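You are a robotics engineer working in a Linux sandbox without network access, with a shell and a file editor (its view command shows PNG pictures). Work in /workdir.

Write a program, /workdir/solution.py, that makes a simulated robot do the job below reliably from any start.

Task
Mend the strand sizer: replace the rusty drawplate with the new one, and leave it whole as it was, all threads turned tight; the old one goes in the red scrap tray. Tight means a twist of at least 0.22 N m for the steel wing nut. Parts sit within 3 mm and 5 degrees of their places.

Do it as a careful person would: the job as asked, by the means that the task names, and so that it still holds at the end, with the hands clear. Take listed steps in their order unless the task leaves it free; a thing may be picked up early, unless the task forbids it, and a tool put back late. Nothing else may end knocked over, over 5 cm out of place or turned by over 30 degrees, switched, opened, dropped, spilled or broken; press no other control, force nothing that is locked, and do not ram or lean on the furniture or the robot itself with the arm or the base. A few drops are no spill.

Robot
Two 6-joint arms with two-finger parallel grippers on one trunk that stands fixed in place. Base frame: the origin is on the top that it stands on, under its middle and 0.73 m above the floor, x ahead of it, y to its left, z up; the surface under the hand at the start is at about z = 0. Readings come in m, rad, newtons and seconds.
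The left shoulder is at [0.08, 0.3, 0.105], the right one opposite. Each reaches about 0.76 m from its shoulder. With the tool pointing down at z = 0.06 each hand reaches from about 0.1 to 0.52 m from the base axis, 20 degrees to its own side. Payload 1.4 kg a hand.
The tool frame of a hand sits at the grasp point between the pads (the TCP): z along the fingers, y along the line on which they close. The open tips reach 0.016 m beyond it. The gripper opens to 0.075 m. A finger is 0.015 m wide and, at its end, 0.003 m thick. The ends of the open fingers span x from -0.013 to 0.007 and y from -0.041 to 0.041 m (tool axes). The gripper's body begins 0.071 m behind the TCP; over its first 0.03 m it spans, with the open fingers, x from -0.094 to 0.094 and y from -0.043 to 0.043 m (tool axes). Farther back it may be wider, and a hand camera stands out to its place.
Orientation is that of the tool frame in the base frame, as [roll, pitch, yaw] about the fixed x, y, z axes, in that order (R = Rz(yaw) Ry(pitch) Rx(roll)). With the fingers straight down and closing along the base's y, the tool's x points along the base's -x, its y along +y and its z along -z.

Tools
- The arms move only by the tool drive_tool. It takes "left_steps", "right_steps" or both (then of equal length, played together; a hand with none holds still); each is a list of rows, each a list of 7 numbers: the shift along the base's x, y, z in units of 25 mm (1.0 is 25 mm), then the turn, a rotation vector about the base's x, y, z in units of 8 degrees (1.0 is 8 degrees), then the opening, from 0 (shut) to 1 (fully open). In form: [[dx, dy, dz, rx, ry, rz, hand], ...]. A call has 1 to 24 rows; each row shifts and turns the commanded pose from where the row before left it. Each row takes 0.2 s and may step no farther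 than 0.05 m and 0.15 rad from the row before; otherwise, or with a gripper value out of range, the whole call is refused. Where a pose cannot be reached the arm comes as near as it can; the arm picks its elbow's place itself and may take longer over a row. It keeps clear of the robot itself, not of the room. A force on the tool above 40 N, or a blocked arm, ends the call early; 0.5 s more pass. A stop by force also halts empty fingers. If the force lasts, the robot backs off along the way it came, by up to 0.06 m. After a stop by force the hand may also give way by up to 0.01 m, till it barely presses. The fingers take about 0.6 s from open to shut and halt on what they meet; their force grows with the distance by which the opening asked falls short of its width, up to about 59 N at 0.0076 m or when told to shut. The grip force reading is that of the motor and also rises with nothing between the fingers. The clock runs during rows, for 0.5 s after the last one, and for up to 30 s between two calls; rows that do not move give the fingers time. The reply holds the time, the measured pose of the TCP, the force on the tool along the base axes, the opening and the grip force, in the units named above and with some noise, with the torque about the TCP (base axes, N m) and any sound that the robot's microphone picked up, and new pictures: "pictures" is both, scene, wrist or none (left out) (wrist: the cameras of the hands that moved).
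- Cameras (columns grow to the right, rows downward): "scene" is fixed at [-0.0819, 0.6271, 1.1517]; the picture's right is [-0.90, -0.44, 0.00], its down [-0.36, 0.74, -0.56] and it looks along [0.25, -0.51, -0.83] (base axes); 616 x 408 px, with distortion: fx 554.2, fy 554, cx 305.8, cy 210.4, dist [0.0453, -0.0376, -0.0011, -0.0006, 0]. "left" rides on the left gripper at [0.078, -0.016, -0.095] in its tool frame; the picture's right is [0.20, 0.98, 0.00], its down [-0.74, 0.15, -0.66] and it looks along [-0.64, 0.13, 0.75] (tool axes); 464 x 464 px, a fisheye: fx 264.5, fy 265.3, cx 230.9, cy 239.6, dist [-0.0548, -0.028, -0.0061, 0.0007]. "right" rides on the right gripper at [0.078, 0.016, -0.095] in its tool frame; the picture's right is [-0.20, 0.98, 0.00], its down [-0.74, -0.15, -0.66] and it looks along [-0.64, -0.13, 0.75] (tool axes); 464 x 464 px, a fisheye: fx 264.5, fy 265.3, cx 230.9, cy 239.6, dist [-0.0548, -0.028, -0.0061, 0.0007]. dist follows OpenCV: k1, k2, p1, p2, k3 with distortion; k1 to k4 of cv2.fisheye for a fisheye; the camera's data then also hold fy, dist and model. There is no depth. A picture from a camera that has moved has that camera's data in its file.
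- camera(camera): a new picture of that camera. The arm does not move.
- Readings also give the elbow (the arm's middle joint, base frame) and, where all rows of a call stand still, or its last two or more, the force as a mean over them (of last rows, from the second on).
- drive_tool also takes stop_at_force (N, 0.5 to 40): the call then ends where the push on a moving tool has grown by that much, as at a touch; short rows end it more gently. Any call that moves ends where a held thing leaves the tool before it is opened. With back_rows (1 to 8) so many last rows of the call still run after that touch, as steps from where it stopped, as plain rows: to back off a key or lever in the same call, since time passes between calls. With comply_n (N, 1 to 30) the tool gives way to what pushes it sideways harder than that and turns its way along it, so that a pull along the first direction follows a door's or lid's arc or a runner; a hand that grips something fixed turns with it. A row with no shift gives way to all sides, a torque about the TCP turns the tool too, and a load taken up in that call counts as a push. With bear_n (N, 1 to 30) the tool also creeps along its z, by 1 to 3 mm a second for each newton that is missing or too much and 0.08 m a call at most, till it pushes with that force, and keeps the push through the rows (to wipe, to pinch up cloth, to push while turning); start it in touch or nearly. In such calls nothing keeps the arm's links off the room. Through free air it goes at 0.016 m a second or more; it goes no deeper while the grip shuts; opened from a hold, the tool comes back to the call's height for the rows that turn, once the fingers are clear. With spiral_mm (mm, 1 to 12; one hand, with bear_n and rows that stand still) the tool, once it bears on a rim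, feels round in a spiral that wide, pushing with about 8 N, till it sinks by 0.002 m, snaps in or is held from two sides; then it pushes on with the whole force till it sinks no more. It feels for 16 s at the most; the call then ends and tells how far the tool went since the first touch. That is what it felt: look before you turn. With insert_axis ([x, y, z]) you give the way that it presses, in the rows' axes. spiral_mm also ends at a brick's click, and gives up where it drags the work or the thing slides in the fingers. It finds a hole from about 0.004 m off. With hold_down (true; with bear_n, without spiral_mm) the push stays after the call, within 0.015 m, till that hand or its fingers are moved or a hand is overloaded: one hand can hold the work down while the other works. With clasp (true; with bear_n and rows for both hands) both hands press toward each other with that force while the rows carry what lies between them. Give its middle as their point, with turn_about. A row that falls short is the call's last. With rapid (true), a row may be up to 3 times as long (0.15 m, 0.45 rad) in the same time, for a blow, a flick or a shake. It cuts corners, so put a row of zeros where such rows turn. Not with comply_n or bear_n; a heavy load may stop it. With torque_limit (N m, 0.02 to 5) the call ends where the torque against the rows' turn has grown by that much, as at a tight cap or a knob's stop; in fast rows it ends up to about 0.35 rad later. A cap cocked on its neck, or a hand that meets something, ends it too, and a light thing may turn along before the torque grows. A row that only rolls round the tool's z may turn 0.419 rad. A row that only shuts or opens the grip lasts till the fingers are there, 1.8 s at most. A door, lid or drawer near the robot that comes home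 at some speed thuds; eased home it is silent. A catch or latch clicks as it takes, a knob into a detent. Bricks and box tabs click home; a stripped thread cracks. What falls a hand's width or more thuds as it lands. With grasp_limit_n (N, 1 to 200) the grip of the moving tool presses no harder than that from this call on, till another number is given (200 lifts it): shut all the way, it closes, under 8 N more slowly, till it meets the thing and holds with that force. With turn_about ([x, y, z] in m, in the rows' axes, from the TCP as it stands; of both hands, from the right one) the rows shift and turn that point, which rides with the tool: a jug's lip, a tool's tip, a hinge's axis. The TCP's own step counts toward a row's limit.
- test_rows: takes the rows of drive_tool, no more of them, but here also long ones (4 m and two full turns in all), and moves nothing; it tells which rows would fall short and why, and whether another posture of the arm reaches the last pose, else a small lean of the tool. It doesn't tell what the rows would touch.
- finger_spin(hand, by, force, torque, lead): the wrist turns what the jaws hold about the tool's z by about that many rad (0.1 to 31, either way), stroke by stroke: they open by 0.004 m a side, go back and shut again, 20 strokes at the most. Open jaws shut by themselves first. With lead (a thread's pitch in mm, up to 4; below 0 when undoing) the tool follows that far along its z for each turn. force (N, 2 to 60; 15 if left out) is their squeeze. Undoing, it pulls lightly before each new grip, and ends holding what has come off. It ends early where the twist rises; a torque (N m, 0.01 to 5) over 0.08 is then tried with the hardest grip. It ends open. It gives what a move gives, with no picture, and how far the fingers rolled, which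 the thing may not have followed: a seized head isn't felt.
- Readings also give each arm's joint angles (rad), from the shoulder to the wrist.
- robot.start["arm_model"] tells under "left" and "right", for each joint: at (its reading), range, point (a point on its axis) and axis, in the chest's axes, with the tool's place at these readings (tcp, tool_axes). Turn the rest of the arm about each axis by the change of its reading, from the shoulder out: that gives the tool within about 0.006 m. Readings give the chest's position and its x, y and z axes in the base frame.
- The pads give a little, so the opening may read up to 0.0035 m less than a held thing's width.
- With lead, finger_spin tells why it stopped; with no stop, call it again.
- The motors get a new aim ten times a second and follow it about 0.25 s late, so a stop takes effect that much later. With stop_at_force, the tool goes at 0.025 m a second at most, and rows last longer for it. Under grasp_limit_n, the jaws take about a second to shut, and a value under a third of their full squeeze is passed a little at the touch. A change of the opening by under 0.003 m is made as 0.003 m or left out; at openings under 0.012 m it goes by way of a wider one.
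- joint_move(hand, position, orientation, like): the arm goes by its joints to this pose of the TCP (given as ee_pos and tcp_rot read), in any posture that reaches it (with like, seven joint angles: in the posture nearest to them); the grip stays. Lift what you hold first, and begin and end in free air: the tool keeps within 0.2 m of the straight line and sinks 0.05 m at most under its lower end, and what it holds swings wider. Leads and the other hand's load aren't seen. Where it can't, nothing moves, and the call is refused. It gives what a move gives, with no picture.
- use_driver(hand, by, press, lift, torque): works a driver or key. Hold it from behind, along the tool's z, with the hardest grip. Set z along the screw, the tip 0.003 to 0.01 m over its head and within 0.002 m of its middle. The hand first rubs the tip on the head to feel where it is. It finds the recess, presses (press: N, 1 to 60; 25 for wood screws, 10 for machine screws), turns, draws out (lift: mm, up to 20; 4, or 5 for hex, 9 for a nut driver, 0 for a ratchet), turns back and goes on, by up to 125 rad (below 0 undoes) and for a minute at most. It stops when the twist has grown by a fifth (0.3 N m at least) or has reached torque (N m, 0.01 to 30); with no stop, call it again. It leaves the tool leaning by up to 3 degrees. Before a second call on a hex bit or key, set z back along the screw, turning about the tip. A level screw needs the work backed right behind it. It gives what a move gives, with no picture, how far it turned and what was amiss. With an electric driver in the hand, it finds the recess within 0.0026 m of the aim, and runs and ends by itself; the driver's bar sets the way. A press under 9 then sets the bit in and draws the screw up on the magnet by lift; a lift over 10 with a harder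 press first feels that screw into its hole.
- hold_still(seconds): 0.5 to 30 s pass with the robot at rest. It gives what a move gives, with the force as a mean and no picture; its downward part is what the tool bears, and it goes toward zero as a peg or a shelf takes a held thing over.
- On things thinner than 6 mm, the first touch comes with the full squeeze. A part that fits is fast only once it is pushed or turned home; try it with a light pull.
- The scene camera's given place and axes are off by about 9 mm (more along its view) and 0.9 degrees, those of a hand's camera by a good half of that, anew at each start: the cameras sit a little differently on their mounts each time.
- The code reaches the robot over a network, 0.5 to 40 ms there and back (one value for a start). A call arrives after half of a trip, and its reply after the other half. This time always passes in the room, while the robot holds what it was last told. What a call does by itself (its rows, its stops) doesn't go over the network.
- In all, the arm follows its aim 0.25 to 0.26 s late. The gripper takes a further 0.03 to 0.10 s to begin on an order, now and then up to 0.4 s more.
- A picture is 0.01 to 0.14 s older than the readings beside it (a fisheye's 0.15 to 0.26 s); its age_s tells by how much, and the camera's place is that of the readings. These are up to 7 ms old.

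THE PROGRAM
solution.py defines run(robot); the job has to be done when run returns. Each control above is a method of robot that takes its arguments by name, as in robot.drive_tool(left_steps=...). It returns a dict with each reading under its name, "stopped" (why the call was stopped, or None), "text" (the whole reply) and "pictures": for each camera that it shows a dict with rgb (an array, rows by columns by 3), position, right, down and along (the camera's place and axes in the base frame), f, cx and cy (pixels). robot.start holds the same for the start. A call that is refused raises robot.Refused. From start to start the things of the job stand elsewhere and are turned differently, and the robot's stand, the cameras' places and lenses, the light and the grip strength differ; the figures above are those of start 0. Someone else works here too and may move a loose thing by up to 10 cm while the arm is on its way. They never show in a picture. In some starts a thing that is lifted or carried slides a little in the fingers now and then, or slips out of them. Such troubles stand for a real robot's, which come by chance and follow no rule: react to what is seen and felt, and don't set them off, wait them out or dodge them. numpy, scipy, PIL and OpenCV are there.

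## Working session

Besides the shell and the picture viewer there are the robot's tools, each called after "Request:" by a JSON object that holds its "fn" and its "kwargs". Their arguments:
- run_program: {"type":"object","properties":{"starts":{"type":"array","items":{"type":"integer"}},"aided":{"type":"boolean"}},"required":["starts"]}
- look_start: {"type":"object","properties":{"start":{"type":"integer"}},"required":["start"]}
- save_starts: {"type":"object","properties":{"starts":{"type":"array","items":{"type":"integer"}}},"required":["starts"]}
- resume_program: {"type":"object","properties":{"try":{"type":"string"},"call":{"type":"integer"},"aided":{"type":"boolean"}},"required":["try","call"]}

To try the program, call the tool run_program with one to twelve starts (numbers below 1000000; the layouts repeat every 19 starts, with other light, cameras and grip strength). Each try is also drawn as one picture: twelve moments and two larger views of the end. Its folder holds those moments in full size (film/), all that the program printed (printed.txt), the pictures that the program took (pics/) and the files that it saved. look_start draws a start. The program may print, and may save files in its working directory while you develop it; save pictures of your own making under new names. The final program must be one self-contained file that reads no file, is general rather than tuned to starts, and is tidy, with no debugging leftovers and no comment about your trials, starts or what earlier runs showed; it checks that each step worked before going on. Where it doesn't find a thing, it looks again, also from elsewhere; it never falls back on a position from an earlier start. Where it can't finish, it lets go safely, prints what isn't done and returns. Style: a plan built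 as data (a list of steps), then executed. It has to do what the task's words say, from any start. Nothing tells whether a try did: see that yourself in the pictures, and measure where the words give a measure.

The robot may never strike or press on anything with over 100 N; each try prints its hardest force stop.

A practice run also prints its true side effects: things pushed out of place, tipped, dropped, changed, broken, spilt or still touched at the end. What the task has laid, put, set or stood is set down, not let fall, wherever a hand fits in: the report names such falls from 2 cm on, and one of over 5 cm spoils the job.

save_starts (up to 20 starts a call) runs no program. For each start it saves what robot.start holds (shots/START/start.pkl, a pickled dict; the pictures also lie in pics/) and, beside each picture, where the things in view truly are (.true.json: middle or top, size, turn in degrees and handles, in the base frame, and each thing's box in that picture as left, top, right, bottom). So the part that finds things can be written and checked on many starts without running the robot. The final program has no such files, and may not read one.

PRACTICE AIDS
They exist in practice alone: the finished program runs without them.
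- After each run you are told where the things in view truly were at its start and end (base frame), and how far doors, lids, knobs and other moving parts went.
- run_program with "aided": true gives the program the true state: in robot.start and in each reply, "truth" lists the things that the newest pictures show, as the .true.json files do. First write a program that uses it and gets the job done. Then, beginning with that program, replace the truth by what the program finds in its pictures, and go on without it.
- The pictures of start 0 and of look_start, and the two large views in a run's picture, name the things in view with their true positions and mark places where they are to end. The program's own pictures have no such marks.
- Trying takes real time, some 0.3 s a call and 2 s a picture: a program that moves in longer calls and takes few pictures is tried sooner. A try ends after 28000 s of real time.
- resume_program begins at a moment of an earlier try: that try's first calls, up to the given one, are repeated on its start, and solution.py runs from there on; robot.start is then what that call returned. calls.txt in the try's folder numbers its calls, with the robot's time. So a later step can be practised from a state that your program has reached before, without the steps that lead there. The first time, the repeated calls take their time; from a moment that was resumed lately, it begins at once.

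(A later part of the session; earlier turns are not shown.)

View /workdir/tmp/s.png

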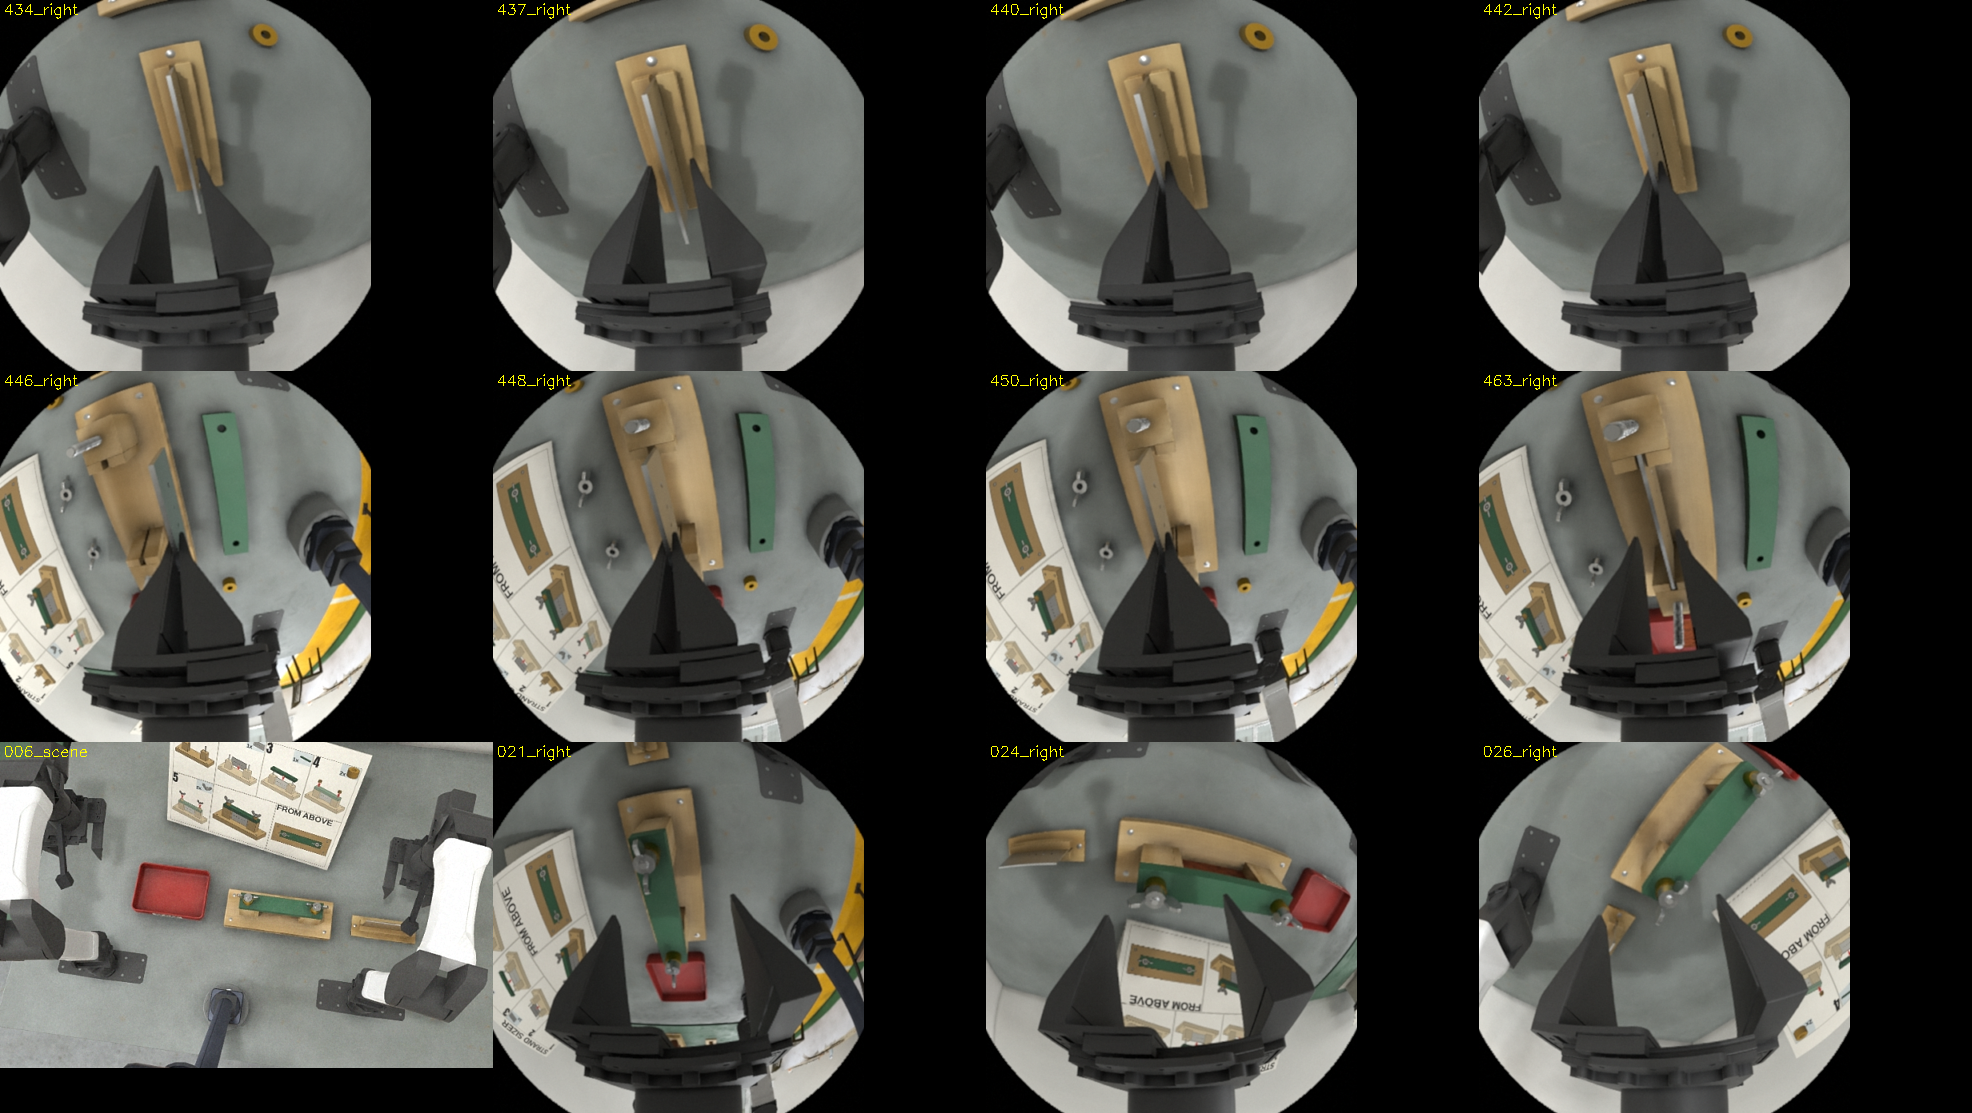

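```bash
cd /workdir; cat src/f_bench.py
```

```text
from e_arm import *  # dev


# ---------------------------------------------------------------- what is known of the bench

def on_top(shift, turn, rise=0.3 * MM):
    """The doubt of a thing that stands on a level top."""
    return spread(np.array([shift, shift, rise]), np.array([0.2 * DEG, 0.2 * DEG, turn]))


def at_cells(cells, points):
    """The values of a map of the bench under these points."""
    index = np.round((points[..., :2] + SPAN) / CELL).astype(int).clip(0, len(cells) - 1)
    return cells[index[..., 1], index[..., 0]]


def plain_cells(view):
    """The cells that show nothing but the bench's plain top, and those that show the brighter paper of the leaflet."""
    level, tinted = cv2.GaussianBlur(view.rgb.mean(2), (0, 0), 1.0), np.linalg.norm(view.tint, axis=2)
    near = view.overhead(level * (tinted < 0.13))[np.linalg.norm(GRID, axis=2) < 0.2]
    if (near > 60).sum() < 200:
        return np.zeros((2, *GRID.shape[:2]), bool)
    level /= np.median(near[near > 60])
    ripple = cv2.morphologyEx(level, cv2.MORPH_GRADIENT, np.ones((3, 3), np.uint8))
    masks = (tinted < 0.13) & (level > 0.6) & (level < 1.3) & (ripple < 0.14), (tinted < 0.25) & (level > 1.2)
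    close = np.linalg.norm(GRID - view.pose[:3, 3], axis=2) < 2.2 * view.pose[2, 3]
    bare, paper = (view.overhead(mask.astype(np.uint8)) * close for mask in masks)
    return cv2.morphologyEx(bare, cv2.MORPH_OPEN, np.ones((9, 9), np.uint8)) > 0, paper > 0


def patches(view, mask, height):
    """The patches of a mask, laid on a level plane: the middle, the long axis (as y) and the sides of each."""
    flat = cv2.morphologyEx(view.overhead(mask, height), cv2.MORPH_CLOSE, np.ones((3, 3), np.uint8))
    for contour in cv2.findContours(flat, cv2.RETR_EXTERNAL, cv2.CHAIN_APPROX_SIMPLE)[0]:
        middle, sides, angle = cv2.minAreaRect(contour)
        yaw = wrap(angle * DEG + (sides[0] > sides[1]) * np.pi / 2, np.pi)
        yield pose([*(np.array(middle) * CELL - SPAN), 0]) @ spin(yaw), (np.sort(sides) + 1) * CELL


def match(view, shape, seen, doubt, others, wide):
    """Fit a shape near a pose in the camera's frame. On a small shape, edges are sought close by only."""
    reaches = (8, 5, 3, 2, 1.5) if np.ptp(shape.corners, axis=0).max() > 0.06 else (4, 3, 2, 1.5)
    return Fit(view, shape, seen @ search([(view, seen, others)], shape, doubt) if wide else seen, doubt, others, reaches)


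def sighting(view, shape, place, doubt, others, wide=False):
    """Fit a shape near a pose on the bench. The fit's `found` is the pose at which it is seen."""
    seen = inv(view.pose) @ place
    doubt = doubt + moved_doubt(inv(seen), view.doubt)
    fit = match(view, shape, seen, doubt, view.among(others), wide)
    fit.found = view.pose @ fit.place
    return fit


def best_of(fits, least):
    good = (fit for fit in fits if fit.match >= least and fit.firm >= least / 2 and fit.count >= 15)
    return max(good, key=lambda fit: fit.match, default=None)


def spot(view, shape, colour, height, size, others=(), least=0.6):
    """Look for a shape anywhere in a picture, starting from the patches of a colour that have about this size."""
    guesses = [(abs(np.log(sides / size)).sum(), place) for place, sides in patches(view, view.coloured(colour), height)
               if 0.45 * size[1] < sides[1] < 1.6 * size[1] + 0.02 and 0.4 * size[0] < sides[0] < 2.5 * size[0] + 0.02
               and not any(other.colour == colour and other.distance(place[:3, 3]) < 8 * MM for other in others)]
    return best_of((sighting(view, shape, place, on_top(4 * MM + 0.05 * size[1], 6 * DEG), others, wide=True)
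                    for _, place in sorted(guesses, key=lambda guess: guess[0])[:3]), least)


class Bench:
    """Where the things are, in the sizer's frame, and which cells of the bench were seen bare."""

    def __init__(self):
        self.sizer, self.robot = Thing("sizer", FRAME + STUDS), Thing("robot", ROBOT, pose())
        self.tray, self.rack = Thing("scrap tray", TRAY, looks=TRAY_HULL), Thing("plate rack", RACK)
        self.leaflet = Thing("leaflet", LEAFLET)
        parts = [nut("right wing nut", -STUD_Y), nut("left wing nut", STUD_Y), collar("right collar", -STUD_Y),
                 collar("left collar", STUD_Y), bar("clamp bar"), plate("rusty plate", OLD_PLATE),
                 plate("new plate", NEW_PLATE)]
        self.parts = {part.name: part for part in parts}
        self.new = self.parts["new plate"]
        self.new.place, self.new.mounted, self.racked = None, False, True
        self.bare, self.shunned = np.zeros(GRID.shape[:2], bool), []

    def things(self, *but):
        things = [self.sizer, self.tray, self.rack, self.leaflet, *self.parts.values()] if self.sizer.place is not None else []
        return [thing for thing in things if thing.place is not None and thing not in but]

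    def forget(self, part):
        """From now on, a part's place is not known. Tells the one that it had."""
        place, part.place, part.mounted = part.place, None, False
        part.last_known = carry(place, part.middle)
        self.racked &= part is not self.new
        return place

    def landmark(self):
        """The sizer with the parts on it that cannot turn, as one shape, and all other things."""
        fixed = [part for part in self.parts.values() if part.mounted and part.pieces is not NUT]
        pieces = [piece for part in fixed for piece in placed(part.pieces, part.place)]
        return Shape(*self.sizer.pieces, *pieces), self.things(self.sizer, *fixed)

    def clearances(self, points, *but):
        """How close each point comes to the things on the bench."""
        return np.min([thing.distance(points) for thing in [self.robot, *self.things()] if thing not in but], axis=0)

    def clearance(self, points, *but):
        return self.clearances(points, *but).min()

    def charted(self):
        """The cells of which it is known what stands there."""
        near = [thing.distance(GRID + EZ * thing.low[0, 2]) < 30 * MM for thing in self.things() if thing.place[2, 3] < 0.01]
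        return np.any([cv2.dilate(self.bare.astype(np.uint8), np.ones((5, 5), np.uint8)), *near], axis=0)

    def elbow_room(self, reserved):
        """How far each cell is from all that is not bare bench, or too close to a loose part."""
        free = self.bare & (self.robot.distance(GRID) > 15 * MM)
        for at in self.shunned:
            free &= np.linalg.norm(GRID - at, axis=2) > 0.03
        for thing in self.things() + reserved:
            if thing.place[2, 3] < 0.01:
                free &= thing.distance(GRID) > (30 * MM if isinstance(thing, Part) else 5 * MM)
        return cv2.distanceTransform(free.astype(np.uint8), cv2.DIST_L2, 5) * CELL

    # ---- seeing

    @staticmethod
    def know_fingers(arm, view):
        """Learn from the fingers in a picture how the camera sits on the hand."""
        hand, doubt = arm.expect(arm.hand_at)
        fit = match(view, fingers(arm.gap), hand, doubt, [(PALM, hand)], np.trace(doubt[:3, :3]) > (2 * MM) ** 2)
        if fit.match > 0.6:
            arm.learn(arm.hand_at, fit)

    def look(self, arm, just_gripped=False):
        """Take a hand picture, and learn from it where the hand is and how it holds its load."""
        view = arm.picture()
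        if arm.gap > 0.07:
            self.know_fingers(arm, view)
        view.blinds = [(fingers(arm.gap), arm.hand), (PALM, arm.hand)]
        view.pose, view.doubt = arm.expect(arm.camera_at)
        if arm.load:
            self.feel_plate(arm, view, just_gripped) if arm.load.thin else self.feel(arm, view)
            view.blinds.append((arm.load.shape, arm.hand @ arm.held))
        if self.sizer.place is not None:
            self.locate(arm, view)
            self.bare |= plain_cells(view)[0]
        return view

    def locate(self, arm, view):
        shape, others = self.landmark()
        unsure = np.trace(view.doubt[:3, :3]) > (4 * MM) ** 2
        for wide in (True,) if unsure else (False, True):
            fit = sighting(view, shape, pose(), spread(0.5 * MM, 0.2 * DEG), others, wide)
            view.located = fit.match > 0.6 and fit.count > 80
            if view.located:
                arm.learn(lambda state: inv(arm.camera_at(state)), fit)
                view.pose, view.doubt = arm.expect(arm.camera_at)
            if view.located or len(fit.outline.points) < 100:
                return

    def feel(self, arm, view):
        """See how the load sits in the fingers: as it did, or a little aside, or else slid down and swung."""
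        part, seen = arm.load, arm.hand @ arm.held
        others = view.among(self.things())
        for slid, (along, down, swing) in enumerate([(0.7, 0.25, 0.7), (1.5, 0.5, 1), (1.5, 4, 6)]):
            doubt = spread(np.array([along, 0.4, down]) * MM, np.array([0.5, swing, 4 if part.round else 0.7]) * DEG)
            doubt = moved_doubt(pose(turn=inv(arm.held)), doubt)
            fit = best_of((match(view, part.shape, seen @ spin(turn), doubt, others, slid) for turn in part.wobble),
                          part.likeness)
            view.felt = fit is not None and (slid or np.linalg.norm((fit.place - seen)[:3, 3]) < 1.6 * MM)
            if view.felt:
                arm.held = inv(arm.hand) @ fit.place
                return

    def feel_plate(self, arm, view, just_gripped):
        """A held plate shows only its edge, and a slide looks much like a shift sideways. So the first picture tells
        how it sits between the pads, and later on it can only have slid or swung in its own plane."""
        shape, others = self.looks(arm.load, arm.tool @ arm.held), view.among(self.things())

        def fit(shift, turn, wide, swing=0):
            held = pose(turn=rot(EY * swing * DEG)) @ arm.held
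            doubt = moved_doubt(inv(held), spread(np.array(shift) * MM, np.array(turn) * DEG))
            return match(view, shape, arm.hand @ held, doubt, others, wide)

        if just_gripped:
            least, fits = 50, [fit((1.5, 0.6, 0.3), (0.8, 0.5, 0.8), True)]
        else:
            still = fit((0.3, 0.05, 0.3), (0.08, 0.3, 0.08), False)
            least, swings = max(1.7 * still.count, 90), (0, -18, 18, -36, 36) if still.match < 0.6 else ()
            fits = [fit((1.5, 0.05, 4), (0.08, 6, 0.08), True, swing) for swing in swings]
        best = max(fits, key=lambda fit: fit.count, default=None)
        view.felt = (0 if just_gripped else still.count, [fit.count for fit in fits])  # dev
        if best and best.count > least:
            arm.held = inv(arm.hand) @ best.place

    def find_leaflet(self, views):
        """Find the foot of the standing leaflet: a strip of paper with bare bench before it and at its ends."""
        tally = sum(paper * 1.0 - bare for bare, paper in map(plain_cells, views)).clip(-1, 1).astype(np.float32)
        best, (depth, width) = 1.2, LEAFLET_FOOT
        reach = np.arange(-104, 105) * CELL
        for yaw in np.arange(0, 360, 3) * DEG:
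            x, y, _ = np.moveaxis(carry(spin(-yaw), np.stack(np.meshgrid(reach, reach, [0]), -1)[:, :, 0]), -1, 0)
            foot = (abs(y) < width) & (abs(x - 0.02) < 0.02)
            rim = (abs(y) < width + 0.03) & (abs(x - 0.005) < 0.035) & ~foot
            score = cv2.filter2D(tally, -1, foot / foot.sum() - rim / rim.sum(), borderType=cv2.BORDER_CONSTANT)
            if score.max() > best:
                best = score.max()
                self.leaflet.place = pose(GRID.reshape(-1, 3)[score.argmax()]) @ spin(yaw) @ pose(EX * depth)

    def looks(self, thing, place):
        return NEW_PLATE_STANDING if thing is self.new and abs(place[2, 0]) < 0.3 else thing.looks

    def outfit(self, thing):
        """What to look for to find a thing, and what else is about: the rack and its plate count as one."""
        if self.racked and thing in (self.rack, self.new):
            return self.rack, Shape(*RACK, *placed(NEW_PLATE_STANDING.pieces, RACKED)), self.things(self.rack, self.new)
        return thing, self.looks(thing, thing.place), self.things(thing)

    def note(self, thing, fit):
        if fit:
            thing.place = upright(fit.found) if slant(fit.found) < 3 * DEG else fit.found
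            if self.racked and thing is self.rack:
                turned = self.new.place is not None and self.new.place[:3, 0] @ thing.place[:3, 0] < 0
                self.new.place = thing.place @ RACKED @ spin(np.pi * turned)
        return fit is not None

    def follow(self, view, thing):
        """Look for a thing about where it was."""
        thing, shape, others = self.outfit(thing)
        for wide in (False, True):
            doubt = thing.doubt(thing.place, *((8 * MM, 6 * DEG, 3 * MM) if wide else (2 * MM, 2 * DEG, MM)))
            fits = (sighting(view, shape, thing.place @ spin(turn), doubt, others, wide) for turn in thing.wobble)
            if self.note(thing, best_of(fits, thing.likeness)):
                return True
        return False

    def find(self, views, thing):
        """Look for a thing anywhere in some pictures."""
        thing, shape, others = self.outfit(thing)
        fits = (spot(view, shape, thing.colour, 0.6 * thing.size[2], np.sort(thing.size[:2]), others, 0.4) for view in views)
        fits = [fit for fit in fits if fit and fit.match > 0.6 and fit.count > 90]
        return self.note(thing, max(fits, key=lambda fit: fit.firm * fit.match * fit.count, default=None))

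    def seated(self, view, part, seat, play=0.5 * MM):
        """Whether a part is seen to sit in a seat, which leaves it some play along its length."""
        doubt, shape = spread([0.5 * MM, play, 2 * MM], np.array([1.5, 1.5, 1]) * DEG), self.looks(part, seat)
        fits = [sighting(view, shape if part.thin else part.shape, seat, doubt, self.things(part), wide) for wide in (False, True)]
        fits = [fit for fit in fits if fit.match > 0.7 and fit.count > 25
                and (abs(carry(inv(seat) @ fit.found, part.points) - part.points) < (3 * MM, 2 * MM + 3 * play, 3 * MM)).all()]
        return self.note(part, max(fits, key=lambda fit: fit.match, default=None))

    def follow_nut(self, view, part, turns=range(0, 180, 10)):
        """See how a nut stands on its stud."""
        doubt = on_top(0.3 * MM, 5 * DEG, 2 * MM)
        fit = best_of((sighting(view, part.shape, part.place @ spin(turn * DEG), doubt, self.things(part)) for turn in turns), part.likeness)
        if fit:
            part.place = pose([*part.home[:2, 3], fit.found[2, 3]], upright(fit.found))
        return fit is not None

    # ---- looking for a part that has slipped or was moved

    def expected(self, view):
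        """What each second pixel should show: the point, how far it is, and its colour (-1 for the bench)."""
        pixels = np.stack(np.meshgrid(*[np.arange(0, count, 2.0) for count in view.size]), axis=-1)
        rays, things = view.rays(pixels.reshape(-1, 2)), view.among([self.robot, *self.things()])
        depth, colour = np.hstack([cast(things, some) for some in np.array_split(rays, 12)])
        ways = rays @ view.pose[:3, :3].T
        floor = view.pose[2, 3] / np.maximum(-ways[:, 2], 1e-3)
        colour, depth = np.where(floor < depth, -1, colour), np.minimum(depth, floor)
        colour[~view.shows(pixels).ravel() | (-ways[:, 2] < 0.55)] = COLOURS.index("black")
        return [values.reshape(pixels.shape[:2] + values.shape[1:])
                for values in (view.pose[:3, 3] + ways * depth[:, None], depth, colour)]

    def oddities(self, view, part):
        """Where a picture shows something that could be this part, and no known thing: areas and points."""
        points, depth, colour = self.expected(view)

        def within(codes, margin):
            return cv2.erode(np.isin(colour, codes).astype(np.uint8), np.ones((margin, margin), np.uint8))

        others = [COLOURS.index(name) for name in ("wood", "green", "red") if name != part.colour]
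        if part.colour == "steel":
            grey = cv2.erode((np.linalg.norm(view.tint, axis=2) < 0.2).astype(np.uint8), np.ones((3, 3), np.uint8))
            edges = cv2.morphologyEx(np.log(view.smooth.mean(2) + 20), cv2.MORPH_GRADIENT, np.ones((3, 3), np.uint8))
            odd = grey[::2, ::2] * (((edges[::2, ::2] - 0.09) / 0.1).clip(0, 1) * within([-1], 5) + within(others, 3))
            odd *= (colour != -1) | at_cells(self.charted(), points)
        else:
            odd = view.coloured(part.colour)[::2, ::2] * within([-1, *others], 3)
        area = odd * (2 * depth / view.focal[0]) ** 2 * (abs(points) < 0.45).all(-1)
        points, area, found = points[area > 0], area[area > 0], []
        while len(area) and len(found) < 3:
            seeds = points[::1 + len(points) // 300]
            near = np.linalg.norm((seeds[:, None] - points)[..., :2], axis=2) < 0.6 * part.size.max()
            near = near[(near @ area).argmax()]
            middle = np.average(points[near], 0, area[near])
            found.append((area[near].sum(), np.r_[middle[:2], np.median(points[near, 2])]))
            points, area = points[~near], area[~near]
        return [(size, at) for size, at in found if size > (8 * MM) ** 2]

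    def tops(self, at, reach):
        """The heights of the level tops near a point on which something could lie."""
        around = at + np.array(box(*[(-reach, 0, reach)] * 2, [0]))
        heights = np.zeros(len(around))
        for thing in self.things(self.leaflet):
            inside = carry(inv(thing.place), around)[:, None, :2]
            under = ((inside > thing.low[:, :2]) & (inside < thing.high[:, :2])).all(2)
            under &= (thing.high - thing.low)[:, :2].min(1) > 10 * MM
            heights = np.maximum(heights, (under * (thing.high[:, 2] + thing.place[2, 3])).max(1) * (thing.place[2, 2] > 0.99))
        return np.unique(heights.round(3))

    def guesses(self, part, at):
        """The poses in which a part could lie near a point."""
        return [pose([*at[:2], height]) @ spin(yaw * DEG) @ part.laid(turn)
                for height in self.tops(at, 0.08 * part.size.max() + 2 * MM)
                for turn, period in part.rests for yaw in range(0, period, 12)]

    def possible(self, part, place):
        """Whether a part at this pose would not be sunk into the bench or into another thing."""
        points = carry(place, part.points)
        sunk = [thing.shape.holds(carry(inv(thing.place), points), 3 * MM) for thing in self.things(part, self.leaflet)]
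        return part.lowest(place) > -6 * MM and np.any(sunk, axis=0).mean() < 0.15

    def identify(self, views, part, guesses):
        """Find out from close pictures whether a part lies near one of these poses."""
        step = max(part.size.max() / 40, MM)
        others = [thing for thing in self.things(part) if thing.distance(guesses[0][:3, 3]) < part.size.max()]
        shifts, ranking = np.array(box(*[np.arange(-10, 11) * step] * 2, [0])), []
        for guess in guesses if views else ():
            places = np.tile(guess, (len(shifts), 1, 1))
            places[:, :3, 3] += shifts
            lines = [Outline(view, part.looks, inv(view.pose) @ guess, view.among(others), 150) for view in views]
            score = sum((likeness(line, inv(line.view.pose) @ places, 1.5 * step / MM)
                         for line in lines if len(line.points) > 20), np.zeros(len(places))) / len(views)
            ranking.append((score.max(), places[score.argmax()]))
        best, found = 0, None
        for score, place in sorted(ranking, key=lambda guess: -guess[0])[:6 if part.round else 4]:
            if not part.round:
                sights = [(view, inv(view.pose) @ place, view.among(others)) for view in views]
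                place = place @ search(sights, part.looks, part.doubt(place, 2 * step, 5 * DEG, 3 * step, 9 * DEG), 7, 600)
            doubt = part.doubt(place, 1.5 * MM, 5 * DEG, MM, 2 * DEG)
            fits = [sighting(view, part.looks, place, doubt, self.things(part)) for view in views]
            seen = np.mean([min(fit.match, 3 * fit.firm) for fit in fits if len(fit.outline.points) > 20] or 0)
            print('      guess', round(score, 2), np.round([(fit.match, fit.firm, fit.count) for fit in fits], 2).tolist(), (place[:3, 3] / MM).round(), np.degrees(np.arccos(place[2, 2].clip(-1, 1))).round()) if DEBUG else 0  # dev
            fit = max(fits, key=lambda fit: fit.match * fit.count)
            if seen > 0.3 + 0.25 * part.likeness and seen + score > best and self.possible(part, fit.found):
                best, found = seen + score, fit
        self.last = best, found  # dev
        return self.note(part, found)
DEBUG = False  # dev
```

```bash
cd /workdir; cat src/e_arm.py; cat src/d_things.py
```

```text
from d_things import *  # dev


# ---------------------------------------------------------------- the arms

MOST_ROLL = 150 * DEG


class Trouble(Exception):
    """A step did not come out as it should."""


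class Chain:
    """The joints of one arm, as the robot describes them."""

    USED = [0, 1, 3, 4, 5, 6]

    def __init__(self, model, chest):
        self.zero, self.range = (np.array(model[key])[self.USED] for key in ("at", "range"))
        self.points = carry(chest, np.array(model["point"])[self.USED])
        self.axes = unit(np.array(model["axis"])[self.USED] @ chest[:3, :3].T)
        self.tool = chest @ pose(model["tcp"], Rotation.from_matrix(np.transpose(model["tool_axes"])).as_matrix())

    def forward(self, angles):
        """The tool's pose, and how it moves with each joint."""
        frame, axes, points = np.eye(4), [], []
        for turn, axis, point in zip(rot(self.axes * (angles - self.zero)[:, None]), self.axes, self.points):
            axes.append(frame[:3, :3] @ axis)
            points.append(carry(frame, point))
            frame = frame @ pose(point - turn @ point, turn)
        frame = frame @ self.tool
        return frame, np.hstack([np.cross(axes, frame[:3, 3] - points), axes]).T

    def inverse(self, goal, angles):
        for _ in range(40):
            frame, rates = self.forward(angles)
            miss = np.r_[goal[:3, 3] - frame[:3, 3], rotvec(goal[:3, :3] @ frame[:3, :3].T)]
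            if abs(miss).max() < 2e-5:
                return angles
            step = np.linalg.solve(rates.T @ rates + 1e-6 * np.eye(6), rates.T @ miss)
            angles = angles + step * min(1, 0.4 / abs(step).max())
        return None

    def leeway(self, angles):
        return -1.0 if angles is None else min((angles - self.range[:, 0]).min(), (self.range[:, 1] - angles).min())


class Arm:
    """One arm. It learns from its pictures how its true pose in the sizer's frame differs from its readings."""

    STAND, OFFSET, SAG, MOUNT, PLAY = slice(0, 6), slice(6, 12), slice(12, 15), slice(15, 21), slice(21, 27)
    PLAY_SIZE = np.array([0.15, 0.12, 0.2, 0.3, 0.3, 0.3]) * DEG

    def __init__(self, robot, side):
        start = robot.start
        self.robot, self.side, self.stand = robot, side, pose()
        self.chain = Chain(start["arm_model"][side], pose(start["chest position"], np.transpose(start["chest axes"])))
        self.state = np.zeros(27)
        self.state[self.SAG] = 0.0, 0.09, 0.0
        self.doubt = np.diag(np.r_[np.zeros(6), np.full(6, 2 * DEG), np.full(3, 0.05), np.full(3, 4.5 * MM),
                                   np.full(3, 0.35 * DEG), self.PLAY_SIZE] ** 2)
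        self.angles = np.array(start[side + "_joint angles"])[Chain.USED]
        self.take(start)
        self.aim, self.grip = self.reading, 1.0
        self.load, self.grasp, self.held, self.resting = None, None, None, False
        self.mount = inv(self.reading) @ View(start["pictures"][side]).read

    # ---- where the hand is

    def anchor(self, sizer, doubt):
        """From now on, reckon in the frame of the sizer, which has about this pose in the base frame."""
        self.stand = inv(sizer)
        self.doubt[self.STAND, self.STAND] = doubt

    def take(self, reply):
        """Note the readings of a reply."""
        side = self.side
        self.reply = reply
        self.reading = pose(reply[side + "_ee_pos"], Rotation.from_euler("xyz", reply[side + "_tcp_rot"]).as_matrix())
        self.gap = reply[side + "_finger_gap"]
        self.force = self.stand[:3, :3] @ reply[side + "_wrist_force"]
        self.torque = self.stand[:3, :3] @ reply[side + "_ft_torque"]
        rough = np.array(reply[side + "_joint angles"])[Chain.USED]
        exact = self.chain.inverse(self.reading, rough)
        angles = rough if exact is None else exact
        kept = np.ones(27)
        kept[self.PLAY] = np.exp(-abs(angles - self.angles) / 0.25 - 0.02)
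        self.state, self.doubt = kept * self.state, np.outer(kept, kept) * self.doubt
        self.doubt[self.PLAY, self.PLAY] += np.diag((1 - kept[self.PLAY] ** 2) * self.PLAY_SIZE ** 2)
        self.angles = angles

    def bend(self, state, angles):
        """How far the joints truly are from their readings."""
        levers = -self.chain.forward(angles)[1][2, 1:4]
        return state[self.OFFSET] + state[self.PLAY] + np.r_[0, state[self.SAG] * (levers - 0.15), 0, 0]

    def tool_at(self, state, angles):
        return motion(state[self.STAND]) @ self.stand @ self.chain.forward(angles + self.bend(state, angles))[0]

    def camera_at(self, state):
        return self.tool_at(state, self.angles) @ motion(state[self.MOUNT]) @ self.mount

    def hand_at(self, state):
        """The tool's pose in the camera's frame."""
        return inv(motion(state[self.MOUNT]) @ self.mount)

    tool = property(lambda self: self.tool_at(self.state, self.angles))
    camera = property(lambda self: self.camera_at(self.state))
    hand = property(lambda self: self.hand_at(self.state))
    shoulder = property(lambda self: carry(motion(self.state[self.STAND]) @ self.stand, self.chain.points[0]))

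    def rates(self, predict, state):
        back = inv(predict(state))
        return np.column_stack([six_of(back @ predict(state + d)) for d in np.eye(27) * 1e-5]) / 1e-5

    def expect(self, predict):
        """A pose that follows from the state, and its doubt."""
        rates = self.rates(predict, self.state)
        return predict(self.state), rates @ self.doubt @ rates.T + spread(0.1 * MM, 0.03 * DEG)

    def learn(self, predict, fit):
        """Correct the state by a pose that was measured in a picture."""
        noise = np.linalg.inv(fit.info + np.linalg.inv(spread(0.1, 1.0))) + spread(0.1 * MM, 0.03 * DEG)
        state = self.state
        for _ in range(3):
            rates = self.rates(predict, state)
            gain = self.doubt @ rates.T @ np.linalg.inv(rates @ self.doubt @ rates.T + noise)
            state = self.state + gain @ (six_of(inv(predict(state)) @ fit.place) + rates @ (state - self.state))
        doubt = self.doubt - gain @ rates @ self.doubt
        self.state, self.doubt = state, (doubt + doubt.T) / 2

    # ---- moving

    def azimuth(self, point):
        return heading(np.asarray(point) - self.shoulder)

    def polar(self, tool):
        """A tool pose as azimuth and radius round the shoulder, roll, and the two parts of its lean."""
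        azimuth, lean = self.azimuth(tool[:3, 3]), np.cross(-EZ, tool[:3, 2])
        lean = unit(lean) * slant(tool)
        roll = wrap(heading(rot(-lean) @ -tool[:3, 0]) - azimuth)
        return np.array([azimuth, np.linalg.norm((tool[:3, 3] - self.shoulder)[:2]), roll, *lean[:2]])

    def at_polar(self, height, azimuth, radius, roll=0.0, *lean):
        at = np.r_[self.shoulder[:2] + radius * np.array([np.cos(azimuth), np.sin(azimuth)]), height]
        return pose(at, rot([*(lean or (0, 0)), 0]) @ downward(at, azimuth + roll)[:3, :3])

    def drawn_in(self, height, azimuth, roll):
        """A pose close to the shoulder; azimuth and roll count toward the robot's middle."""
        inward = 1 if self.side == "right" else -1
        return self.at_polar(height, heading(self.stand[:3, 0]) + inward * azimuth, 0.2, inward * roll)

    def solve(self, goal):
        """The joint readings at which the tool truly has this pose, or None."""
        azimuth, _, roll = self.polar(goal)[:3]
        seed = np.array([(azimuth - heading(self.stand[:3, 0])) * np.sign(self.chain.axes[0, 2]), 0.1, 1.7, 1.2,
                         np.pi / 2, roll * np.sign(self.chain.axes[5, 2])])
        true = self.chain.inverse(inv(motion(self.state[self.STAND]) @ self.stand) @ goal, seed)
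        return None if true is None else true - self.bend(self.state, true - self.bend(self.state, true))

    def eased(self, goal):
        """A pose, leaning outward no more than it takes to reach it, and the joint readings for it."""
        lean, (outward, radius, roll) = 0.0, self.polar(goal)[:3]
        while lean < 30 * DEG and abs(roll) < MOST_ROLL and radius < 0.6:
            leaning = pose(goal[:3, 3], tilt(lean, outward) @ goal[:3, :3])
            angles = self.solve(leaning)
            lack = 0.02 - self.chain.leeway(angles)
            if lack <= 0:
                return leaning, angles
            lean += min(0.45 * lack + 0.1 * DEG, 6 * DEG)
        raise Trouble(f"the {self.side} arm does not reach a pose")

    def strain(self, goal):
        """The lean that the arm would have to add to reach a pose, and more if the wrist is rolled near its end."""
        try:
            leaning, angles = self.eased(goal)
            return np.linalg.norm(rotvec(leaning @ inv(goal))) + 0.3 * max(0, abs(angles[5]) + 0.15 - self.chain.range[5, 1])
        except Trouble:
            return np.inf

    def aim_for(self, goal):
        return self.chain.forward(self.eased(goal)[1])[0]

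    def drive(self, aims, grips=None, picture=False, **options):
        """Play commanded poses, one a row. Tells why the call stopped, or None."""
        grips = grips or [self.grip] * len(aims)
        for first in range(0, len(aims), 24):
            rows, at = [], self.aim
            for aim, grip in zip(aims[first:first + 24], grips[first:]):
                step = np.r_[aim[:3, 3] - at[:3, 3], rotvec(aim @ inv(at))].round(4)  # the robot takes no finer steps
                at = pose(at[:3, 3] + step[:3], rot(step[3:]) @ at[:3, :3])
                rows.append([*(step[:3] / 0.025), *(step[3:] / (8 * DEG)), float(grip)])
            shots = {"pictures": "wrist"} if picture and first + 24 >= len(aims) else {}
            self.take(self.robot.drive_tool(**{self.side + "_steps": rows}, **shots, **options))
            self.grip = rows[-1][6]
            cut = self.reply["stopped"] or "out of reach" in self.reply["text"]
            self.aim = self.reading if cut else at
            if self.load and self.gap < max(self.grasp.width - 5.5 * MM, 0.7 * MM):
                lost, self.load = self.load, None
                lost.fell, lost.last_known = True, self.tool[:3, 3]
                raise Trouble(f"the {lost.name} has slipped out of the fingers")
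            if cut:
                return self.reply["stopped"] or "out of reach"
        return None

    @staticmethod
    def line(start, end, stride):
        """Commanded poses on the straight way between two. A mere roll may go in longer rows."""
        shift, turn = end[:3, 3] - start[:3, 3], rotvec(end @ inv(start))
        way, angle = np.linalg.norm(shift), np.linalg.norm(turn)
        off_axis = np.linalg.norm(np.cross(turn, start[:3, 2]))
        count = min(max(way / stride, angle / 0.145), max(way / (1.3 * MM), angle / 0.41, off_axis / (2 * DEG)))
        count = max(1, int(np.ceil(count)))
        return [pose(start[:3, 3] + shift * t, rot(turn * t) @ start[:3, :3]) for t in np.arange(1, count + 1) / count]

    def way(self, start, goals, stride=0.035):
        aims = [start]
        for goal in goals:
            aims += self.line(aims[-1], self.aim_for(goal), stride)
        return aims[1:]

    def move(self, *goals, stride=0.035, **options):
        return self.drive(self.way(self.aim, goals, stride), **options)

    def creep(self, goal, stride=0.01, **options):
        """A short move that allows for how far the soft joints now trail their command."""
        lag = (self.aim[:3, 3] - self.reading[:3, 3]).clip(-3 * MM, 3 * MM)
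        twist = rotvec(self.aim @ inv(self.reading)).clip(-DEG, DEG)
        aim = self.aim_for(goal)
        return self.drive(self.line(self.aim, pose(aim[:3, 3] + lag, rot(twist) @ aim[:3, :3]), stride), **options)

    def arrive(self):
        """In free air the tool ends close to its command. If not, it is held up, or a stop has changed the command."""
        astray = apart(self.aim, self.reading, 0.1)
        held_up = astray > 8 * MM and np.linalg.norm(self.force) > 4
        if held_up:
            self.relax()
        if astray > 5 * MM:
            self.aim = self.reading
        self.unhindered(held_up and "something holds it up")

    def settle(self, goal, within=0.7 * MM):
        for _ in range(5):
            if apart(self.eased(goal)[0], self.tool, 0.06) < within:
                return
            self.unhindered(self.creep(goal))

    def unhindered(self, stopped):
        if stopped:
            raise Trouble(f"the {self.side} arm was stopped: {stopped}")

    def relax(self):
        """Take the command back to where the tool is, so that it presses on nothing."""
        self.drive(self.line(self.aim, self.reading, 0.01))

    def open(self, *gaps, **options):
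        return self.drive([self.aim] * len(gaps), [np.clip(gap / 0.075, 0, 1) for gap in gaps], **options)

    def picture(self):
        return View(self.robot.camera(camera=self.side)["pictures"][self.side])
from c_view import *  # dev


# ---------------------------------------------------------------- the things of the job (mm)
# The sizer's frame serves as the room's: its origin is on the bench under the sizer's middle, y runs along the
# clamp bar to the left, z up. A loose part's origin is the middle of its underside.

STUD_Y, STUD_TOP, POST_TOP, THREAD_TOP, PITCH = 74 * MM, 125 * MM, 80 * MM, 117.5 * MM, 1.25 * MM
TIP = 15.5 * MM


def chamfered(x, y, z, cut):
    return box(both(x), both(y - cut), (z,)) + box(both(x - cut), both(y), (z,))


def placed(pieces, place):
    return [(carry(place, np.array(corners) * MM) / MM, colour) for corners, colour in pieces]


FRAME = [(box(both(44.8), both(124.9), (1.5, 22.2)), "wood")]
FRAME += [(box(both(16.8), (47 * s, 91.7 * s), (22.2, 80)), "wood") for s in (-1, 1)]
STUDS = [(drum(4, (80, 122), 74 * s, 12) + drum(2.7, (125,), 74 * s, 12), "steel") for s in (-1, 1)]
BAR = [(box(both(17), both(91.9), (0, 16)), "green")]
COLLAR = [(drum(11, (0, 14.2)), "brass")]
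WING = [(8, 3.4), (10.9, 2.9), (17.2, 5.7), (24.5, 16.2), (21.3, 22.9), (13.7, 20.7), (8, 10)]
NUT = [(drum(9.45, (0, 11.3)), "steel")]
NUT += [([(r * s, y, z) for r, z in WING for y in both(1.5)], "steel") for s in (-1, 1)]
OLD_PLATE, NEW_PLATE = ([(box(both(1.5), both(55), (0, 55)), colour)] for colour in ("rust", "steel"))
# Standing on wood, the new plate mirrors it: only its top edge stands out.
NEW_PLATE_STANDING = Shape((box(both(1.5), both(55), (54.9, 55)), "grey"), (box(both(1.5), both(55), (0, 54.9)), "wood"))
RACK = [(box(both(24.9), both(75), (0, 5)), "wood")]
RACK += [(box((2 * s, 13.8 * s), both(57.7), (5, 20.5)), "wood") for s in (-1, 1)]
RACKED = pose(EZ * 6 * MM)
TRAY = [(box(both(58), both(83), (0, 4)), "red")]
TRAY += [(box((57 * s, 60 * s), both(84), (0, 30)), "red") for s in (-1, 1)]
TRAY += [(box(both(60), (82 * s, 85 * s), (0, 30)), "red") for s in (-1, 1)]
TRAY_HULL = [(chamfered(57.7, 83, 1, 7) + chamfered(60.1, 84.6, 28, 7), "red")]
# The leaflet stands like a tent. It is given a berth at its ends, and more at its ridge, where the wrist passes.
LEAFLET_FOOT = np.array([96.5, 210]) * MM
LEAFLET = [(box(both(max(96.5 - 0.36 * z, 55)), both(235 + z / 5), (z, z + 30)), "grey") for z in range(0, 270, 30)]
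ROBOT = [(drum(48, (0, 70)), "black"), (drum(26, (70, 600)), "black")]
ROBOT += [(box((15, 105), (255 * s, 345 * s), (0, 240)), "black") for s in (-1, 1)]
ROBOT += [(box((22, 98), (198 * s, 402 * s), (0, 5)), "black") for s in (-1, 1)]

# A finger's cross-sections in the tool's frame: z, x from, x to, y from, y to.
FINGER = np.array([(15.4, -6.7, 5.1, 0, 2.9), (-10.7, -29.2, 5.1, 0.6, 7.35), (-54.4, -61.6, 5.5, 3.6, 25.1)])
PALM = Shape((box((-90, 15), both(75), (-130, -50)), "black"))


def finger_cuts(gap, side, sections=FINGER):
    return [box((a, b), side * (gap / MM / 2 + np.array([c, d])), (z,)) for z, a, b, c, d in sections]


def fingers(gap):
    cuts = [finger_cuts(gap, side) for side in (-1, 1)]
    return Shape(*[(finger[k] + finger[k + 1], "black") for finger in cuts for k in (0, 1)])


def finger_edges(gap):
    """Points along the edges of the fingers' ends."""
    return np.vstack([np.linspace(*finger_cuts(gap, side)[:2], 20).reshape(-1, 3) for side in (-1, 1)]) * MM


def hand_points(gap):
    """Points all over the hand, in the tool's frame: the fingers with a wide berth, its body, wrist and camera."""
    points = []
    for t in np.linspace(0, 1, 9):
        ys = gap / MM / 2 + np.array([3.6 * t, 2.9 + 24 * t])
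        points += box(np.linspace(-6.7 - 87.3 * t, 5.3, 2 + int(4 * t)), (*ys, *-ys), (15.4 - 81.4 * t,))
    points += box(np.linspace(-94, 7, 6), np.linspace(-50, 50, 6), (-66,))
    points += box((-94, -44, 7), (-50, 0, 50), np.arange(-100, -230, -30))
    points += box((35, 62, 92), (-30, 0, 30), (-82, -115))
    return np.array(points) * MM


class Thing:
    """Something on the bench: its shape, how it looks, and its pose if that is known."""

    def __init__(self, name, pieces, place=None, looks=None):
        self.name, self.pieces, self.place = name, pieces, place
        self.shape, self.looks, self.colour = Shape(*pieces), Shape(*(looks or pieces)), pieces[0][1]
        self.low, self.high = (np.array([edge(corners, axis=0) for corners, _ in pieces]) * MM for edge in (np.min, np.max))
        self.size, self.middle = self.high.max(0) - self.low.min(0), (self.high.max(0) + self.low.min(0)) / 2
        # A nut mirrors what is round it and has thin wings: less of it shows, and only at the right turn.
        self.likeness, self.wobble = (0.42, np.arange(-20, 21, 10) * DEG) if pieces is NUT else (0.6, [0])

    def distance(self, points):
        """How far points are from the boxes round the thing's pieces."""
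        inside = carry(inv(self.place), points)[..., None, :]
        return np.linalg.norm(inside - inside.clip(self.low, self.high), axis=-1).min(-1)

    def doubt(self, place, shift, turn, rise, tip=0.2 * DEG):
        """The doubt of a pose on a level top, in the thing's own frame."""
        return moved_doubt(pose(self.middle, inv(place)), spread(np.array([shift, shift, rise]), np.array([tip, tip, turn])))

    def laid(self, turn):
        """The pose in which the thing, turned like this, touches a level top with its middle over the origin."""
        corners = carry(pose(turn=turn), self.shape.corners - self.middle)
        return pose(-EZ * corners[:, 2].min(), turn) @ pose(-self.middle)


class Grasp:
    """The tool's pose in a part's frame, and the part's width there.

    A makeshift grasp only serves to set up a part that lies turned as `lay` tells.
    """

    def __init__(self, tool, width, makeshift=0.0, spare=21 * MM, lay=np.eye(3)):
        self.tool, self.width, self.makeshift, self.lay = tool, width, makeshift, lay
        self.opening = min(width + spare, 0.075)


class Part(Thing):
    """A part that belongs at `home`, sinks to `seat` by its weight, and is free once its underside is above `entry`.

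    `rests` are the ways in which it can lie: a turn, and after how many degrees round the vertical it looks the same.
    `pinches` are for a part that lies anyhow: the line on which the fingers close, a point on it, the width there,
    and how far the fingertips go beyond that line.
    """

    def __init__(self, name, pieces, bores, home, entry, grasps, rests, pinches):
        super().__init__(name, pieces, pose(home), pieces + bores)
        self.home, self.entry, self.grasps, self.rests, self.pinches = pose(home), entry, grasps, rests, pinches
        self.seat, self.mounted, self.fell, self.last_known, self.tried = self.home, True, False, self.home[:3, 3], []
        self.round, self.thin = self.size.max() < 0.06, self.size.min() < 0.005
        corners = self.shape.corners
        self.points = np.linspace(corners, corners * (1, -1, 1), 1 if self.round else 15).reshape(-1, 3)

    def lowest(self, place):
        return carry(place, self.shape.corners)[:, 2].min()

    def off_seat(self):
        """How far the part is from its seat, whichever way round it is."""
        middle = np.linalg.norm(carry(self.place, self.middle) - carry(self.seat, self.middle))
        turn = slant(self.place) if self.round else max(slant(self.place), abs(self.place[1, 0]))
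        return middle + turn * self.size.max() / 2

    def makeshifts(self):
        """Grasps from above for the part as it lies."""
        down = -self.place[2, :3]
        for rank, (across, at, width, deepest) in enumerate(self.pinches):
            along = unit(down - across * (across @ down))
            for way, pitch, short in product((-1, 1), (0, -15, 15, -30, 30, -40, 40), np.linspace(0, max(deepest, 2), 4)):
                z = rot(across * pitch * DEG) @ along
                tool = pose(at + z * ((deepest - short) * MM - TIP), np.column_stack([np.cross(way * across, z), way * across, z]))
                if z @ down > 0.72 and not self.shape.holds(carry(tool, finger_edges((width + 1) * MM))).any():
                    for spare in (21, 9):
                        cost = 2 + 0.6 * rank + 0.01 * abs(pitch) + 0.3 * short + 0.04 * (21 - spare)
                        yield Grasp(tool, width * MM, cost, spare * MM, self.place[:3, :3])


def grasps_across(hold, width):
    """Grasps across a long part: at its middle or a little aside, upright or leaning along it."""
    return [Grasp(downward((0, -way * aside * MM, hold), way * np.pi / 2, lean * DEG, way * np.pi / 2), width)
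            for way in (-1, 1) for aside in (0, 15) for lean in (-10, -5, 0, 5, 10, 15)]


def nut(name, y):
    grasps = [Grasp(downward(EZ * 19.5 * MM, yaw), 19 * MM) for yaw in (0, np.pi)]
    rests = [(np.eye(3), 180), (rot(EX * 121 * DEG), 360)]
    rests += [(rot(EX * 90 * DEG) @ rot(EZ * roll * DEG), 360) for roll in (-19, 0, 19)]
    pinches = [(EZ, EZ * 5.6 * MM, 11.3, -0.5), (EX, EZ * 16.2 * MM, 49, 8)]
    part = Part(name, NUT, [(drum(4.1, (-0.1, 11.4)), "black")], (0, y, 110 * MM), STUD_TOP, grasps, rests, pinches)
    part.place, part.seat = part.home @ spin(np.pi / 2), pose((0, y, THREAD_TOP))
    return part


def collar(name, y):
    grasps = [Grasp(downward(EZ * 18.5 * MM, yaw * DEG), 21.4 * MM) for yaw in range(0, 360, 30)]
    rests = [(np.eye(3), 1), (rot(EX * 90 * DEG), 180)]
    pinches = [(EZ, EZ * 7.1 * MM, 14.2, -0.5), (EX, EZ * 7.1 * MM, 21.4, 6)]
    return Part(name, COLLAR, [], (0, y, 96 * MM), STUD_TOP, grasps, rests, pinches)


def bar(name):
    bores = [(drum(4.7, (-0.1, 16.1), y), "black") for y in both(74)]
    rests = [(np.eye(3), 180), (rot(EY * 90 * DEG), 180)]
    pinches = [(across, np.array([0, y, 8]) * MM, width, depth)
               for y in (0, -30, 30) for across, width, depth in ((EX, 34, 5), (EZ, 16, 0))]
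    return Part(name, BAR, bores, (0, 0, POST_TOP), STUD_TOP, grasps_across(19.5 * MM, 34 * MM), rests, pinches)


def plate(name, pieces):
    rests = [(np.eye(3), 180), (rot(EY * 90 * DEG), 180)]
    pinches = [(EZ, np.array([0, y, 27.5]) * MM, 55, 4.5) for y in (0, -25, 25)]
    return Part(name, pieces, [], (0, 0, 24.3 * MM), POST_TOP, grasps_across(50 * MM, 3 * MM), rests, pinches)
```

```bash
cd /workdir; for s in 112 113 114 115 116 117 118 119 120 121 122 125; do echo "== $s $(wc -l < runs/026_start$s/calls.txt) $(tail -1 runs/026_start$s/calls.txt)"; cat runs/026_start$s/printed.txt; echo; done; grep -v "drive_tool$\|camera$" runs/026_start*/calls.txt | head
```

```text
== 112 530 530 845.5 s drive_tool
Trouble: the rusty plate is not where it was
The sizer is mended, and the rusty plate lies in the scrap tray.

== 113 654 654 1066.0 s drive_tool
Trouble: the left wing nut is not where it was
Trouble: the left wing nut is nowhere to be seen
The sizer is mended, and the rusty plate lies in the scrap tray.

== 114 533 533 840.2 s drive_tool
The sizer is mended, and the rusty plate lies in the scrap tray.

== 115 558 558 930.9 s drive_tool
Trouble: the clamp bar is not where it was
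The sizer is mended, and the rusty plate lies in the scrap tray.

== 116 537 537 850.1 s drive_tool
The sizer is mended, and the rusty plate lies in the scrap tray.

== 117 542 542 872.2 s drive_tool
The sizer is mended, and the rusty plate lies in the scrap tray.

== 118 512 512 811.4 s drive_tool
The sizer is mended, and the rusty plate lies in the scrap tray.

== 119 525 525 903.3 s drive_tool
The sizer is mended, and the rusty plate lies in the scrap tray.

== 120 532 532 921.3 s drive_tool
Trouble: something is in the way of the right wing nut
Trouble: the clamp bar does not sit in its place
The sizer is mended, and the rusty plate lies in the scrap tray.

== 121 688 688 1072.1 s drive_tool
Trouble: the plate rack is nowhere to be seen
Trouble: the plate rack is nowhere to be seen
Trouble: the rusty plate has slipped out of the fingers
Trouble: the rusty plate is not where it was
The sizer is mended, and the rusty plate lies in the scrap tray.

== 122 654 654 938.5 s drive_tool
Trouble: the right wing nut does not go in
Trouble: the right wing nut does not go in
The sizer is mended, and the rusty plate lies in the scrap tray.

== 125 521 521 1014.1 s drive_tool
The sizer is mended, and the rusty plate lies in the scrap tray.
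```

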